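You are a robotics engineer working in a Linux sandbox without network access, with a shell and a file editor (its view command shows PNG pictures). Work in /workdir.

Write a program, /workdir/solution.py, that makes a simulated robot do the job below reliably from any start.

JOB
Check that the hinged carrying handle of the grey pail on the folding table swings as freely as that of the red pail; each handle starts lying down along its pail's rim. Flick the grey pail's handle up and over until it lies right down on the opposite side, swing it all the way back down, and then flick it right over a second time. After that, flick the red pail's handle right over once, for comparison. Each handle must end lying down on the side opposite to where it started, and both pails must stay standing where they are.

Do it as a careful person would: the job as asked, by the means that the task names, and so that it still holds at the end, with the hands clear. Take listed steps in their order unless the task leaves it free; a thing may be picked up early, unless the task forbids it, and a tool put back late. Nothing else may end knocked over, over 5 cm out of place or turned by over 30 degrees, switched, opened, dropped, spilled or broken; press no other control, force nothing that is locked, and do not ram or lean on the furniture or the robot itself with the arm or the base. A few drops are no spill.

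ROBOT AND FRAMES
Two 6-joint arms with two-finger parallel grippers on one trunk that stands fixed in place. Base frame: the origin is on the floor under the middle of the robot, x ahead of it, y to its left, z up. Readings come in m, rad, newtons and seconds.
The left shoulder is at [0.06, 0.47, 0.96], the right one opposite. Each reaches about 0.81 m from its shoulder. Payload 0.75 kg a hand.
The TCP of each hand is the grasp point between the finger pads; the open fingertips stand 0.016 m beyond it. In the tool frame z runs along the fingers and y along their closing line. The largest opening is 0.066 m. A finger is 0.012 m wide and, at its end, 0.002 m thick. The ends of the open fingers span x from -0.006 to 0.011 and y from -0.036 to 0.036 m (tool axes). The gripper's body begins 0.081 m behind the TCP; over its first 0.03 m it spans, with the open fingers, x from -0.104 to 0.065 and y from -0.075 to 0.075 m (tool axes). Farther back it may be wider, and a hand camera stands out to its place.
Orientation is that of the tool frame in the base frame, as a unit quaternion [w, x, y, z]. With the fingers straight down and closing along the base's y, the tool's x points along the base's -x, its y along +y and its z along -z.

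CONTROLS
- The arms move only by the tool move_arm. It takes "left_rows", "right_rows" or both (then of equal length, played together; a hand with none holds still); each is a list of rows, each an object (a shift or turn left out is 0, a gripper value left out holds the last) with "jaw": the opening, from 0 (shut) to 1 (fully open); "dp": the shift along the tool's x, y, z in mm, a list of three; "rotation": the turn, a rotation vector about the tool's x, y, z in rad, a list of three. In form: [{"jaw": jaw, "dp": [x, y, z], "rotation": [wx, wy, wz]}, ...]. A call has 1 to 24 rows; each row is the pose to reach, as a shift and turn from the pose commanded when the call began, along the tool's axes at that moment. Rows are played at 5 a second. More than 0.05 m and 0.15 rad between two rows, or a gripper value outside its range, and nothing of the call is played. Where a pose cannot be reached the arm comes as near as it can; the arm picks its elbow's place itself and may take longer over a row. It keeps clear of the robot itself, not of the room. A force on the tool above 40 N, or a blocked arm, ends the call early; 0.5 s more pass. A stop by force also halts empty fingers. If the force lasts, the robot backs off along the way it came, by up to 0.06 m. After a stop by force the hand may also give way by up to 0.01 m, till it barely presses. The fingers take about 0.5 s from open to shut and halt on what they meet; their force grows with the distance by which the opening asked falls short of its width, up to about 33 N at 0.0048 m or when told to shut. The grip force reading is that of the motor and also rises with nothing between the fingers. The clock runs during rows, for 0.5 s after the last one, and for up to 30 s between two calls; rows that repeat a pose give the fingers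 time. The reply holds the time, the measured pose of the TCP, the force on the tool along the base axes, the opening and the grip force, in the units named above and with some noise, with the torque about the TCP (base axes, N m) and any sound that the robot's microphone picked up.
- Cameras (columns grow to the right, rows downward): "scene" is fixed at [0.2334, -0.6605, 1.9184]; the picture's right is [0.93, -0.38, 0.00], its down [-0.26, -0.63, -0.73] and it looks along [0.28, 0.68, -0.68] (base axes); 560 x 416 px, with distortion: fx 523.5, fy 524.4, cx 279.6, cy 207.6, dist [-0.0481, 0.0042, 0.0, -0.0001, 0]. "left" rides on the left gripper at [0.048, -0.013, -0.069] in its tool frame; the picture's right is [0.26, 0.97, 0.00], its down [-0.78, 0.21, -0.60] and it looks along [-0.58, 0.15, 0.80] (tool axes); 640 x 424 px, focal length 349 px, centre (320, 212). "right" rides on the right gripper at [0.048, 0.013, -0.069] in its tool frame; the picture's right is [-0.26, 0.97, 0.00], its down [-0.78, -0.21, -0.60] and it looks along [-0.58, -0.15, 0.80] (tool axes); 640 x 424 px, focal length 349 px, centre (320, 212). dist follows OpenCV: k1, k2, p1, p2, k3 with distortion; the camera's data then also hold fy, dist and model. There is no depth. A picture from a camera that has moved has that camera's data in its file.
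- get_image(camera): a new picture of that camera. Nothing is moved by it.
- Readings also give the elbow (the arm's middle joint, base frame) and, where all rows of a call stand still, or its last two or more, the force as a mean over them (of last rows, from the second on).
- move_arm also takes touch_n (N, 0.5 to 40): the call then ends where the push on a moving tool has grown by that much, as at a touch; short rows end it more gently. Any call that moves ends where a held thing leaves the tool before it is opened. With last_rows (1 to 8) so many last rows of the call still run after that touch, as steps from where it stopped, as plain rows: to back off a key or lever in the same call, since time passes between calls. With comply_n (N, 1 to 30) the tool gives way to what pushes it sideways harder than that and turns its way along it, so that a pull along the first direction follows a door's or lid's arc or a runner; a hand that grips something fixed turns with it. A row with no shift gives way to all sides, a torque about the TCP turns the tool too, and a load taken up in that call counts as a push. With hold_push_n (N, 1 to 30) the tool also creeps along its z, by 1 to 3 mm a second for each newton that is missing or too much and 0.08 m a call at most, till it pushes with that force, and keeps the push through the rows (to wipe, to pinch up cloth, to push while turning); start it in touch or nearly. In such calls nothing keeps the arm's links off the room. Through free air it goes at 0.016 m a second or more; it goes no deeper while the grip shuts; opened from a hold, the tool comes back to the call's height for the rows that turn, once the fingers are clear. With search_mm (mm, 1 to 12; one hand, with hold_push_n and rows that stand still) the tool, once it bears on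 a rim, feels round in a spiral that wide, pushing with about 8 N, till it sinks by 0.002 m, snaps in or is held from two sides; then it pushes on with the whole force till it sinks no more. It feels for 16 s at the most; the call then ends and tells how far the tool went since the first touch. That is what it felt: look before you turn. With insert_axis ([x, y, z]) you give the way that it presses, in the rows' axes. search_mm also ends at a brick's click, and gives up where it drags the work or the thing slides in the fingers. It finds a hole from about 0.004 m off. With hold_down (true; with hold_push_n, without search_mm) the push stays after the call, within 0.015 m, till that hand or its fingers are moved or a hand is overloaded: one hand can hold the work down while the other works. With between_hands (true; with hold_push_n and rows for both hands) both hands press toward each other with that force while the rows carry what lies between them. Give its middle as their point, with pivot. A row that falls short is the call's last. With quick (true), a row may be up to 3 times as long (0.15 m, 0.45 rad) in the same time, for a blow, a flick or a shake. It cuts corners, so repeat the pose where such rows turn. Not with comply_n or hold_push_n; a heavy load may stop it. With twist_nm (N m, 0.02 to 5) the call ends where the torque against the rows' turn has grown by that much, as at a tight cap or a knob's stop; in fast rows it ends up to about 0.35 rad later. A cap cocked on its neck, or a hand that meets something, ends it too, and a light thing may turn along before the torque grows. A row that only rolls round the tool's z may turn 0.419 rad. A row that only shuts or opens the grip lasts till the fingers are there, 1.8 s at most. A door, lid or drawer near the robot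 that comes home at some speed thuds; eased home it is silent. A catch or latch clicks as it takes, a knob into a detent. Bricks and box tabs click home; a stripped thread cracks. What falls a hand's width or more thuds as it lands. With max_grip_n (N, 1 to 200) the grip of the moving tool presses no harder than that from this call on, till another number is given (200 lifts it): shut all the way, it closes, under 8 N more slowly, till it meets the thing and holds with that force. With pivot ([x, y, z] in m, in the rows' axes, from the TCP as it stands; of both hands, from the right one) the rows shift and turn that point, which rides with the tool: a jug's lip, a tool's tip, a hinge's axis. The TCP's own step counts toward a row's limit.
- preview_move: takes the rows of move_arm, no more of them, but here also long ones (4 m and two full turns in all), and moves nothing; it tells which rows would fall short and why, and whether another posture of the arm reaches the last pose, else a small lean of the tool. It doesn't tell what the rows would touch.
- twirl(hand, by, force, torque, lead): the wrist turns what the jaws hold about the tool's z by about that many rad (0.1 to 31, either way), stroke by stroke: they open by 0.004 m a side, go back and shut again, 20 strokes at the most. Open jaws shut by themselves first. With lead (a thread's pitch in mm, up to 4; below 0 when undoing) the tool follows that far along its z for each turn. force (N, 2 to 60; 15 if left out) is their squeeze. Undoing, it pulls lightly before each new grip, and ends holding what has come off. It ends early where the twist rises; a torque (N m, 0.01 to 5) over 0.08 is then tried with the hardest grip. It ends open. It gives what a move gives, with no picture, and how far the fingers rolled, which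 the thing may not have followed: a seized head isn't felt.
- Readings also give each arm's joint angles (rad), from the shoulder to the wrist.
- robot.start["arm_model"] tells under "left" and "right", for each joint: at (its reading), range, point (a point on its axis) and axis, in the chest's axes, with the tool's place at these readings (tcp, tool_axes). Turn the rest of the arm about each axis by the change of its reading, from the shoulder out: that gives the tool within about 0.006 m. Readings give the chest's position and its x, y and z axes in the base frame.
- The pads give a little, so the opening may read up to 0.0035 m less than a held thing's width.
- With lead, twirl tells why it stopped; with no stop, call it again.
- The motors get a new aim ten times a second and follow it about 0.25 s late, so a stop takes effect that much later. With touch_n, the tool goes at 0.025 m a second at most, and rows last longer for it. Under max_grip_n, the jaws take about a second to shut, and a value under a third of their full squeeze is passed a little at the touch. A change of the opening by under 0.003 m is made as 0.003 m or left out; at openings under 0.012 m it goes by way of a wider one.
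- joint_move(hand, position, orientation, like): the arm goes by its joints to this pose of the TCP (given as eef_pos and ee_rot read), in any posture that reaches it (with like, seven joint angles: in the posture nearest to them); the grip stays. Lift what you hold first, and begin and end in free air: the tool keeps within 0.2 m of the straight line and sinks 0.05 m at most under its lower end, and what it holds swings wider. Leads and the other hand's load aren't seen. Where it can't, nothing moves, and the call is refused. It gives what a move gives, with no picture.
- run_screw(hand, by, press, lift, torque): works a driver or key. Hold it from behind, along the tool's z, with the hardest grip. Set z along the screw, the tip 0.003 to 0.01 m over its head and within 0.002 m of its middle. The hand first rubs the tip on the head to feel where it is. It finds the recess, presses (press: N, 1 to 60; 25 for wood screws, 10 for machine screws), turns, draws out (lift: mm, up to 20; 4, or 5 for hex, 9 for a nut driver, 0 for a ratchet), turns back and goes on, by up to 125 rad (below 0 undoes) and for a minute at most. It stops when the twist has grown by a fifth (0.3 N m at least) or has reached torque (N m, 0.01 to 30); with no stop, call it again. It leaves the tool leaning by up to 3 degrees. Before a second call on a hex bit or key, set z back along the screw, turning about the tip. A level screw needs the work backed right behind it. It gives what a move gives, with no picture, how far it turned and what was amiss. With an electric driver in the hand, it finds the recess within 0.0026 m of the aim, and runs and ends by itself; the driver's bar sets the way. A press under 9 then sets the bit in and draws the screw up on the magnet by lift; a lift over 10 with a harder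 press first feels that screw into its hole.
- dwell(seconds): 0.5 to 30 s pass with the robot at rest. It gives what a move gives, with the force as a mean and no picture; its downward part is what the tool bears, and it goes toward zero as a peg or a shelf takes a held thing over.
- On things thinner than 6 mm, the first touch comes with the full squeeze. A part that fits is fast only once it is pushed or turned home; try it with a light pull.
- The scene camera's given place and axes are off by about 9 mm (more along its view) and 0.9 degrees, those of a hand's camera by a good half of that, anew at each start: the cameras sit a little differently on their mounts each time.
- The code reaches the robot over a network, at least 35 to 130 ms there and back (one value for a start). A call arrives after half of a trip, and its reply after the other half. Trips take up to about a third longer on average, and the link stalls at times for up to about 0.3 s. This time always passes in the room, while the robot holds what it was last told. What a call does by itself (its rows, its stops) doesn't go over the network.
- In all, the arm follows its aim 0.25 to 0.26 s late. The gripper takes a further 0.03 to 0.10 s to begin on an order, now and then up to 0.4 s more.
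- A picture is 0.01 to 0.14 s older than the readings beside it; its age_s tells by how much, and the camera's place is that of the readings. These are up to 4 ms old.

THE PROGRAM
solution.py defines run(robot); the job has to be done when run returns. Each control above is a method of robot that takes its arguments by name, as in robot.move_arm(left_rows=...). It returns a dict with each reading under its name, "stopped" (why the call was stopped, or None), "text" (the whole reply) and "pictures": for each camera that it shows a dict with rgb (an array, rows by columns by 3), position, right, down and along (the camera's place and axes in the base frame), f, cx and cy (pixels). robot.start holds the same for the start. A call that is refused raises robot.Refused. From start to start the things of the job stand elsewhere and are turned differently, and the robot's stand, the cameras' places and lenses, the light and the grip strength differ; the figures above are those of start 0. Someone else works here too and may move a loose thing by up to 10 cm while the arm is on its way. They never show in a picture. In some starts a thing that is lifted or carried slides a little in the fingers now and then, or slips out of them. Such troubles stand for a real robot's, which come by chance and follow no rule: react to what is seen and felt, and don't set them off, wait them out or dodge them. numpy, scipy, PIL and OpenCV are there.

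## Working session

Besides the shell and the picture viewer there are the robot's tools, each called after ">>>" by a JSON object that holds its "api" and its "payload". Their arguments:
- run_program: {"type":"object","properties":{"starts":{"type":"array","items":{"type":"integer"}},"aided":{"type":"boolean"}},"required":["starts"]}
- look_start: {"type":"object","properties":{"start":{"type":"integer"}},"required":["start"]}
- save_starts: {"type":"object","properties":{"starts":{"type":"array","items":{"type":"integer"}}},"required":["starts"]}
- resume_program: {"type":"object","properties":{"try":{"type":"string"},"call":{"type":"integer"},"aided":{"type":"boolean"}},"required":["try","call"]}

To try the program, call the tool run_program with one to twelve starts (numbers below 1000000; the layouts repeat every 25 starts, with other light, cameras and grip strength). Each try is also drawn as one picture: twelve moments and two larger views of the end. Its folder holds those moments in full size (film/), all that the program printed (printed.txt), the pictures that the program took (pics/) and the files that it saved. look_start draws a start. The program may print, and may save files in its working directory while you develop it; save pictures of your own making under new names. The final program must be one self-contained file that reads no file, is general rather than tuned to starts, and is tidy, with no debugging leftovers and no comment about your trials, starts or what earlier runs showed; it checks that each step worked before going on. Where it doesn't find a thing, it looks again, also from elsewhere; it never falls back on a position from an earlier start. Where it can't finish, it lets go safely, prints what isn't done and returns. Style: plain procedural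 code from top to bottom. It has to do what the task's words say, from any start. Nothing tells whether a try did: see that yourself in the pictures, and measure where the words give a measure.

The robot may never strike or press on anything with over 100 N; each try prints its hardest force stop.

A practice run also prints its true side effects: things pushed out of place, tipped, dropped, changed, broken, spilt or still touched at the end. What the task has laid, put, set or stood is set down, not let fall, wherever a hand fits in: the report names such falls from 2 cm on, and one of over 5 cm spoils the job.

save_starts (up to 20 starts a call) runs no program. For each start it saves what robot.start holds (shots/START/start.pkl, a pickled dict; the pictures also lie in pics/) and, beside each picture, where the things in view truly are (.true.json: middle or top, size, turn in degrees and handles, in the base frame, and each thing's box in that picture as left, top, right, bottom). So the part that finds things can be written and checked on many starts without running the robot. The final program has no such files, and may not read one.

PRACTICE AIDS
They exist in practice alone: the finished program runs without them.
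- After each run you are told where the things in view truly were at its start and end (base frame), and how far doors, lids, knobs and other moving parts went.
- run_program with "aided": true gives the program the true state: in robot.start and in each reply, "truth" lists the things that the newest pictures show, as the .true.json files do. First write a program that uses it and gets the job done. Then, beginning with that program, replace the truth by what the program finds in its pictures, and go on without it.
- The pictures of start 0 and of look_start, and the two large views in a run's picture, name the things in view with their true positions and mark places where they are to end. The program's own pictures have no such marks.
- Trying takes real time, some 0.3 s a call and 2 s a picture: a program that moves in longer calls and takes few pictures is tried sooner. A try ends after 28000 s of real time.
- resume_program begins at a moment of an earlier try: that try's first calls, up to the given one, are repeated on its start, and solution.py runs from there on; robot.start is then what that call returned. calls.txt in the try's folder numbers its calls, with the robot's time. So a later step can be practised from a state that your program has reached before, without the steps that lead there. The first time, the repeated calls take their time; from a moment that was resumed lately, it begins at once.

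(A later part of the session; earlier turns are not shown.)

>>> {"api": "run_program", "payload": {"starts": [194,195,196,197,198,199]}}

```text
start 194: the program ran to its end; ended at 237 s after 93 calls; force stops 0; side effects: none; picture: runs/041_start194/film.png
truly, at the start (base frame, m): well pail handle middle [0.682, 0.221, 1.094], turned to 93.0 degrees (shut 93.0, open -93.0); flush pail handle middle [0.605, -0.011, 1.094], turned to 93.0 degrees (shut 93.0, open -93.0); well pail middle [0.57, 0.192, 1.0], turned 104.0 degrees
truly, at the end (base frame, m): well pail handle middle [0.458, 0.173, 1.094], turned to -93.0 degrees (shut 93.0, open -93.0); flush pail handle middle [0.573, -0.239, 1.094], turned to -93.0 degrees (shut 93.0, open -93.0); well pail middle [0.571, 0.198, 1.0], turned 102.0 degrees
truly, parts that move: well pail handle turns from 93 (shut) to -93 (open) degrees: 93 at the start, -93 to 93 on the way, -93 at the end; flush pail handle turns from 93 (shut) to -93 (open) degrees: 93 at the start, -93 to 93 on the way, -93 at the end; soap bar drawer slides from 0 (shut) to 270 (open) mm: 0 at the start, 0 to 0 on the way, 0 at the end
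Done: flick the grey pail's handle over
Done: swing the grey pail's handle back
Done: flick the grey pail's handle over a second time
Done: flick the red pail's handle over

start 195: the program ran to its end; ended at 240 s after 92 calls; force stops 0; side effects: none; picture: runs/041_start195/film.png
truly, at the start (base frame, m): well pail handle middle [0.581, 0.066, 1.094], turned to 93.0 degrees (shut 93.0, open -93.0); flush pail handle middle [0.589, -0.1, 1.094], turned to 93.0 degrees (shut 93.0, open -93.0); flush pail middle [0.511, -0.185, 1.0], turned 138.0 degrees; well pail middle [0.551, 0.178, 1.0], turned 15.0 degrees
truly, at the end (base frame, m): well pail handle middle [0.512, 0.287, 1.094], turned to -93.0 degrees (shut 93.0, open -93.0); flush pail handle middle [0.432, -0.269, 1.094], turned to -93.0 degrees (shut 93.0, open -93.0); flush pail middle [0.509, -0.183, 1.0], turned 138.0 degrees; well pail middle [0.545, 0.176, 1.0], turned 17.0 degrees
truly, parts that move: well pail handle turns from 93 (shut) to -93 (open) degrees: 93 at the start, -93 to 93 on the way, -93 at the end; flush pail handle turns from 93 (shut) to -93 (open) degrees: 93 at the start, -93 to 93 on the way, -93 at the end; moth block drawer slides from 0 (shut) to 270 (open) mm: 0 at the start, 0 to 0 on the way, 0 at the end; soap bar drawer slides from 0 (shut) to 270 (open) mm: 0 at the start, 0 to 0 on the way, 0 at the end
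Done: flick the grey pail's handle over
Done: swing the grey pail's handle back
Done: flick the grey pail's handle over a second time
Done: flick the red pail's handle over

start 196: the program ran to its end; ended at 360 s after 117 calls; force stops 0; side effects: none; picture: runs/041_start196/film.png
truly, at the start (base frame, m): well pail handle middle [0.524, 0.005, 1.094], turned to 93.0 degrees (shut 93.0, open -93.0); flush pail handle middle [0.543, -0.308, 1.094], turned to 93.0 degrees (shut 93.0, open -93.0); flush pail middle [0.461, -0.227, 1.0], turned 46.0 degrees; well pail middle [0.498, 0.118, 1.0], turned 13.0 degrees
truly, at the end (base frame, m): well pail handle middle [0.466, 0.229, 1.094], turned to -93.0 degrees (shut 93.0, open -93.0); flush pail handle middle [0.378, -0.147, 1.094], turned to -93.0 degrees (shut 93.0, open -93.0); flush pail middle [0.461, -0.228, 1.0], turned 45.0 degrees; well pail middle [0.491, 0.116, 1.0], turned 12.0 degrees
truly, parts that move: well pail handle turns from 93 (shut) to -93 (open) degrees: 93 at the start, -93 to 93 on the way, -93 at the end; flush pail handle turns from 93 (shut) to -93 (open) degrees: 93 at the start, -93 to 93 on the way, -93 at the end; moth block drawer slides from 0 (shut) to 270 (open) mm: 0 at the start, 0 to 0 on the way, 0 at the end
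Done: flick the grey pail's handle over
Done: swing the grey pail's handle back
Done: flick the grey pail's handle over a second time
Done: flick the red pail's handle over

start 197: the program ran to its end; ended at 339 s after 125 calls; force stops 0; side effects: none; picture: runs/041_start197/film.png
truly, at the start (base frame, m): well pail handle middle [0.616, 0.142, 1.094], turned to 93.0 degrees (shut 93.0, open -93.0); flush pail handle middle [0.617, -0.153, 1.094], turned to 93.0 degrees (shut 93.0, open -93.0); well pail middle [0.538, 0.228, 1.0], turned 42.0 degrees; flush pail middle [0.503, -0.133, 1.0], turned 80.0 degrees
truly, at the end (base frame, m): well pail handle middle [0.456, 0.305, 1.094], turned to -93.0 degrees (shut 93.0, open -93.0); flush pail handle middle [0.389, -0.113, 1.094], turned to -93.0 degrees (shut 93.0, open -93.0); well pail middle [0.536, 0.222, 1.0], turned 44.0 degrees; flush pail middle [0.502, -0.134, 1.0], turned 79.0 degrees
truly, parts that move: well pail handle turns from 93 (shut) to -93 (open) degrees: 93 at the start, -93 to 93 on the way, -93 at the end; flush pail handle turns from 93 (shut) to -93 (open) degrees: 93 at the start, -93 to 93 on the way, -93 at the end; moth block drawer slides from 0 (shut) to 270 (open) mm: 0 at the start, 0 to 0 on the way, 0 at the end; soap bar drawer slides from 0 (shut) to 270 (open) mm: 0 at the start, 0 to 0 on the way, 0 at the end
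Done: flick the grey pail's handle over
Done: swing the grey pail's handle back
Done: flick the grey pail's handle over a second time
Done: flick the red pail's handle over

start 198: the program ran to its end; ended at 311 s after 106 calls; force stops 0; side effects: none; picture: runs/041_start198/film.png
truly, at the start (base frame, m): flush pail handle middle [0.628, -0.09, 1.094], turned to 93.0 degrees (shut 93.0, open -93.0); flush pail middle [0.596, -0.201, 1.0], turned 164.0 degrees; well pail middle [0.563, 0.155, 1.0], turned 37.0 degrees
truly, at the end (base frame, m): well pail handle middle [0.489, 0.246, 1.094], turned to -93.0 degrees (shut 93.0, open -93.0); flush pail handle middle [0.562, -0.31, 1.094], turned to -93.0 degrees (shut 93.0, open -93.0); flush pail middle [0.595, -0.199, 1.0], turned 163.0 degrees; well pail middle [0.557, 0.152, 1.0], turned 35.0 degrees
truly, parts that move: flush pail handle turns from 93 (shut) to -93 (open) degrees: 93 at the start, -93 to 93 on the way, -93 at the end; well pail handle turns from 93 (shut) to -93 (open) degrees: 93 at the start, -93 to 93 on the way, -93 at the end; soap bar drawer slides from 0 (shut) to 270 (open) mm: 0 at the start, 0 to 0 on the way, 0 at the end; moth block drawer slides from 0 (shut) to 270 (open) mm: 0 at the start, 0 to 0 on the way, 0 at the end
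Done: flick the grey pail's handle over
Done: swing the grey pail's handle back
Done: flick the grey pail's handle over a second time
Done: flick the red pail's handle over

start 199: the program ran to its end; ended at 239 s after 93 calls; force stops 0; side effects: none; picture: runs/041_start199/film.png
truly, at the start (base frame, m): well pail handle middle [0.554, 0.053, 1.094], turned to 93.0 degrees (shut 93.0, open -93.0); flush pail handle middle [0.619, -0.224, 1.094], turned to 93.0 degrees (shut 93.0, open -93.0); flush pail middle [0.506, -0.249, 1.0], turned 103.0 degrees
truly, at the end (base frame, m): well pail handle middle [0.323, 0.069, 1.094], turned to -93.0 degrees (shut 93.0, open -93.0); flush pail handle middle [0.394, -0.276, 1.094], turned to -93.0 degrees (shut 93.0, open -93.0); flush pail middle [0.507, -0.251, 1.0], turned 102.0 degrees
truly, parts that move: well pail handle turns from 93 (shut) to -93 (open) degrees: 93 at the start, -93 to 93 on the way, -93 at the end; flush pail handle turns from 93 (shut) to -93 (open) degrees: 93 at the start, -93 to 93 on the way, -93 at the end
Done: flick the grey pail's handle over
Done: swing the grey pail's handle back
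Done: flick the grey pail's handle over a second time
Done: flick the red pail's handle over
```

```bash
cd /workdir; python - <<'EOF'
import glob
for d in sorted(glob.glob('runs/039*')+glob.glob('runs/04[01]*')):
    L=[l.split() for l in open(d+'/calls.txt') if l[:1].isdigit()]
    s='';n=0
    for l in L:
        if l[3]=='get_image': s+=str(min(n,9)); n=0
        else: n+=1
    print(d[5:],len(s),s,'lifts',s.count('1122'))
EOF
ls runs/039_start185/pics | head -12; ls runs/039_start185/pics | wc -l
```

```text
039_start175 29 11211226211226211226311211226 lifts 4
039_start176 28 1232112262112262112264111226 lifts 4
039_start177 31 1312112266311227421122622211226 lifts 4
039_start178 30 121112262112262112263233211226 lifts 4
039_start179 29 11211226211226311226412211226 lifts 4
039_start180 29 12111226211226111226431111226 lifts 4
039_start181 30 121112262112261112262241211226 lifts 4
039_start182 28 1111122631122711122631211226 lifts 4
039_start183 28 1211122621122621122641211226 lifts 4
039_start184 28 1231112262112261112264111226 lifts 4
039_start185 40 1232112321122623211227211232112264211226 lifts 4
039_start186 32 12223211227421122752112283111226 lifts 4
040_start187 28 1232112262112262112264111226 lifts 4
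040_start188 34 1211122621122611122632233224211226 lifts 4
040_start189 28 1221122621122721122641211226 lifts 4
040_start190 28 1211122621122611122631211226 lifts 4
040_start191 29 12111226211226211226421211226 lifts 4
040_start192 28 1211122621122621122631111226 lifts 4
040_start193 29 12111226211226111226421211226 lifts 4
041_start194 28 1211122621122621122641211226 lifts 4
041_start195 27 122112262112273112261211226 lifts 4
041_start196 32 13131122742321122753112272311226 lifts 4
041_start197 38 12211226232321122721122622411113211226 lifts 4
041_start198 30 131211226621122752112261211226 lifts 4
041_start199 28 1211122621122621122641211226 lifts 4
000_left.json
000_left.png
000_right.json
000_right.png
000_scene.json
000_scene.png
003_left.json
003_left.png
008_right.json
008_right.png
014_left.json
014_left.png
86
```

View /workdir/runs/041_start198/film.png

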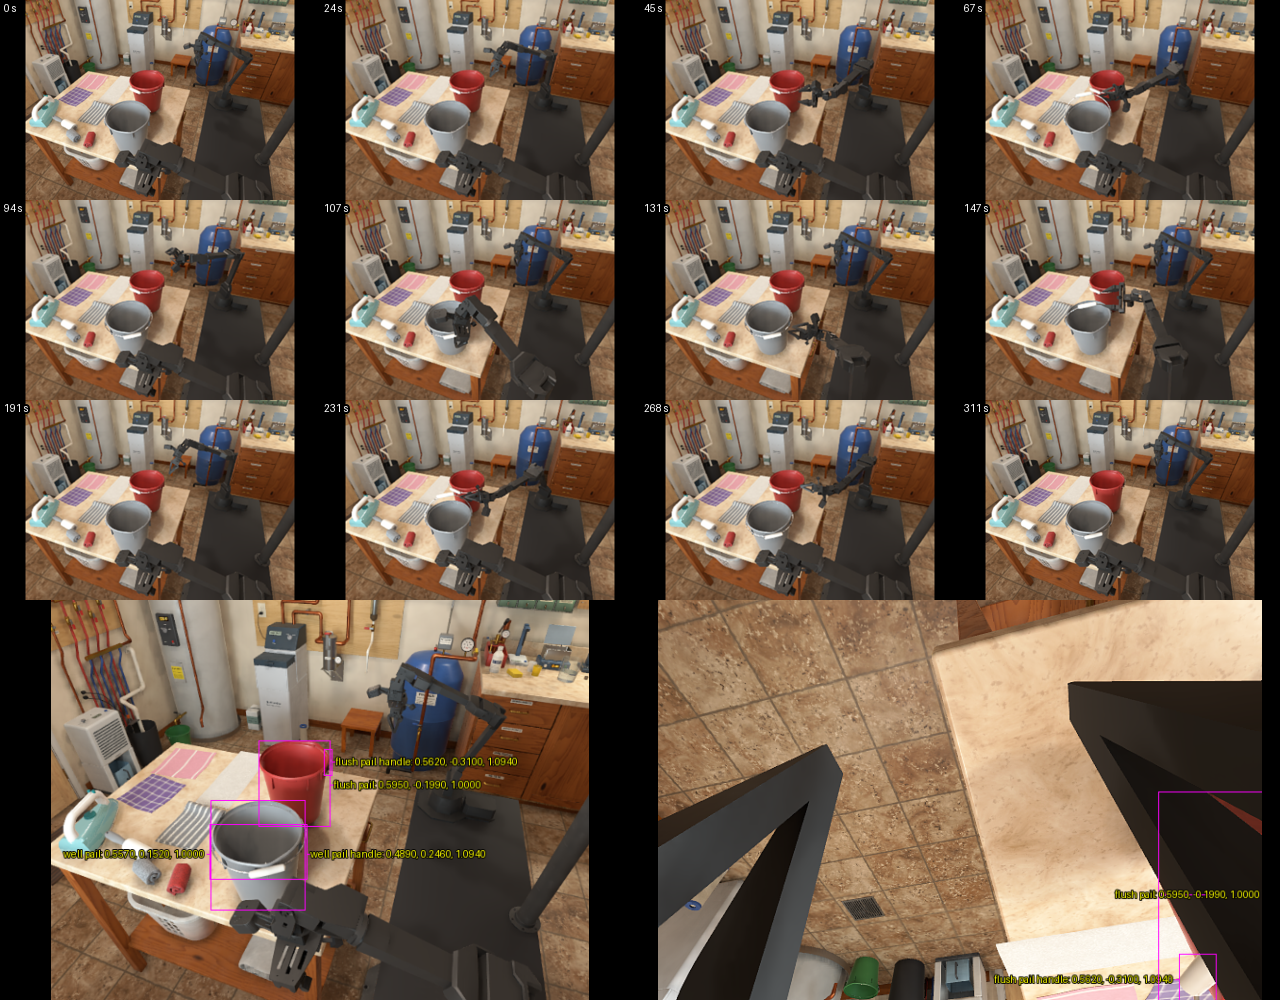

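```bash
cd /workdir/dev; python - <<'EOF'
import glob,cv2,numpy as np
rows=[]
for r in ('039_start185','041_start197'):
    F=[f for f in sorted(glob.glob('/workdir/runs/%s/pics/*.png'%r)) if '/000_' not in f]
    ims=[]
    for k,f in enumerate(F):
        im=cv2.resize(cv2.imread(f),(192,127),interpolation=cv2.INTER_AREA); cv2.putText(im,'%s #%d'%(r[-3:],k),(2,12),0,0.4,(0,255,255),1); ims.append(im)
    ims+=[ims[0]*0]*(-len(ims)%8)
    rows+=[np.hstack(ims[i:i+8]) for i in range(0,len(ims),8)]
cv2.imwrite('/tmp/v.png',np.vstack(rows))
EOF
cd ..; md5sum solution.py dev/final_2.py; grep -n '#' solution.py | cut -c1-150
```

```text
06702c11d7a7bb3bbf0920a09f542fa6  solution.py
06702c11d7a7bb3bbf0920a09f542fa6  dev/final_2.py
36:# ---------------------------------------------------------------- the arms
37:# Joints: base turn, upper arm from the vertical, elbow bend, forearm roll, wrist bend, hand roll.
146:        # With the elbow nearly straight, the joints' friction alone can read as enough force for a stop.
155:# ---------------------------------------------------------------- fitting edges to a picture
156:# Edges are points with their tangents and lengths. A view is the camera's place and axes in their frame.
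295:# ---------------------------------------------------------------- the shape of a pail
296:# A pail has its middle on the hinge axis; its axes are x away from the spout, y along the hinge, z up.
297:# The handle's angle counts from +x over the top.
394:# ---------------------------------------------------------------- the hand cameras
395:# The tips of the open fingers, in the tool frame.
435:# ---------------------------------------------------------------- knowing where things are
436:# One Kalman filter holds the errors of each arm's joint readings and each pail's x, y, z and turn.
620:# ---------------------------------------------------------------- planning
621:# A way to swing a handle names the end of the hinge, the finger and the wrist's branch, and holds a table.
622:# For five angles of the handle, the table tells how far round from the hinge the finger touches the wire,
623:# at what angle it crosses the wire, and how far it is tilted like a hook. The farther from the hinge
624:# the finger pushes, the less it drags the light pail.
738:    # The free finger goes ahead of the wire: it has to clear the lip, and to let the handle fall past it.
750:                (32 - around[:, :1]) / 2,  # lifted close to the hinge, the handle tilts the pail
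751:                (head_on[:, None] - 0.6) / 0.3,  # seen head on, the gap to the pail doesn't show
843:# ---------------------------------------------------------------- the job
844:# An overview looks at a spot so far ahead of and beside the middle of the work, from such a height.
1009:                pail['reach in'] += 0.001  # in case the wire was lost on the way
```

View /tmp/v.png

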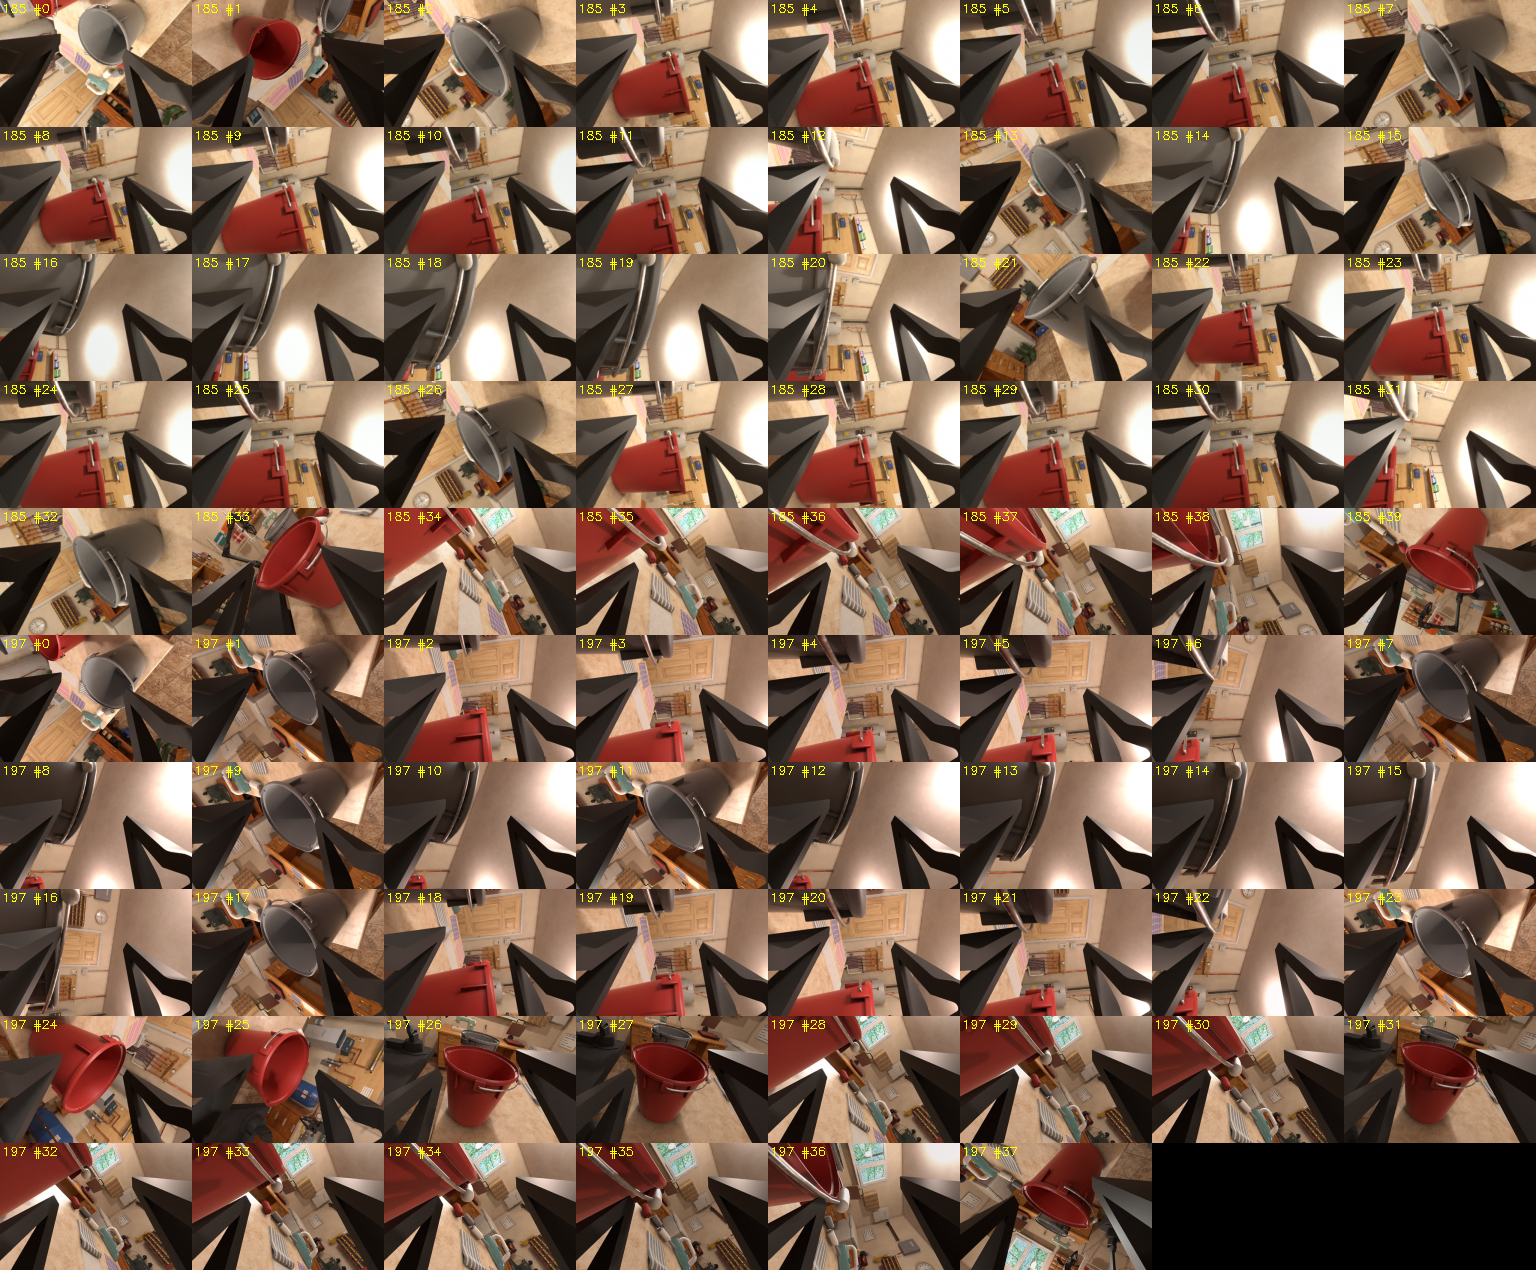

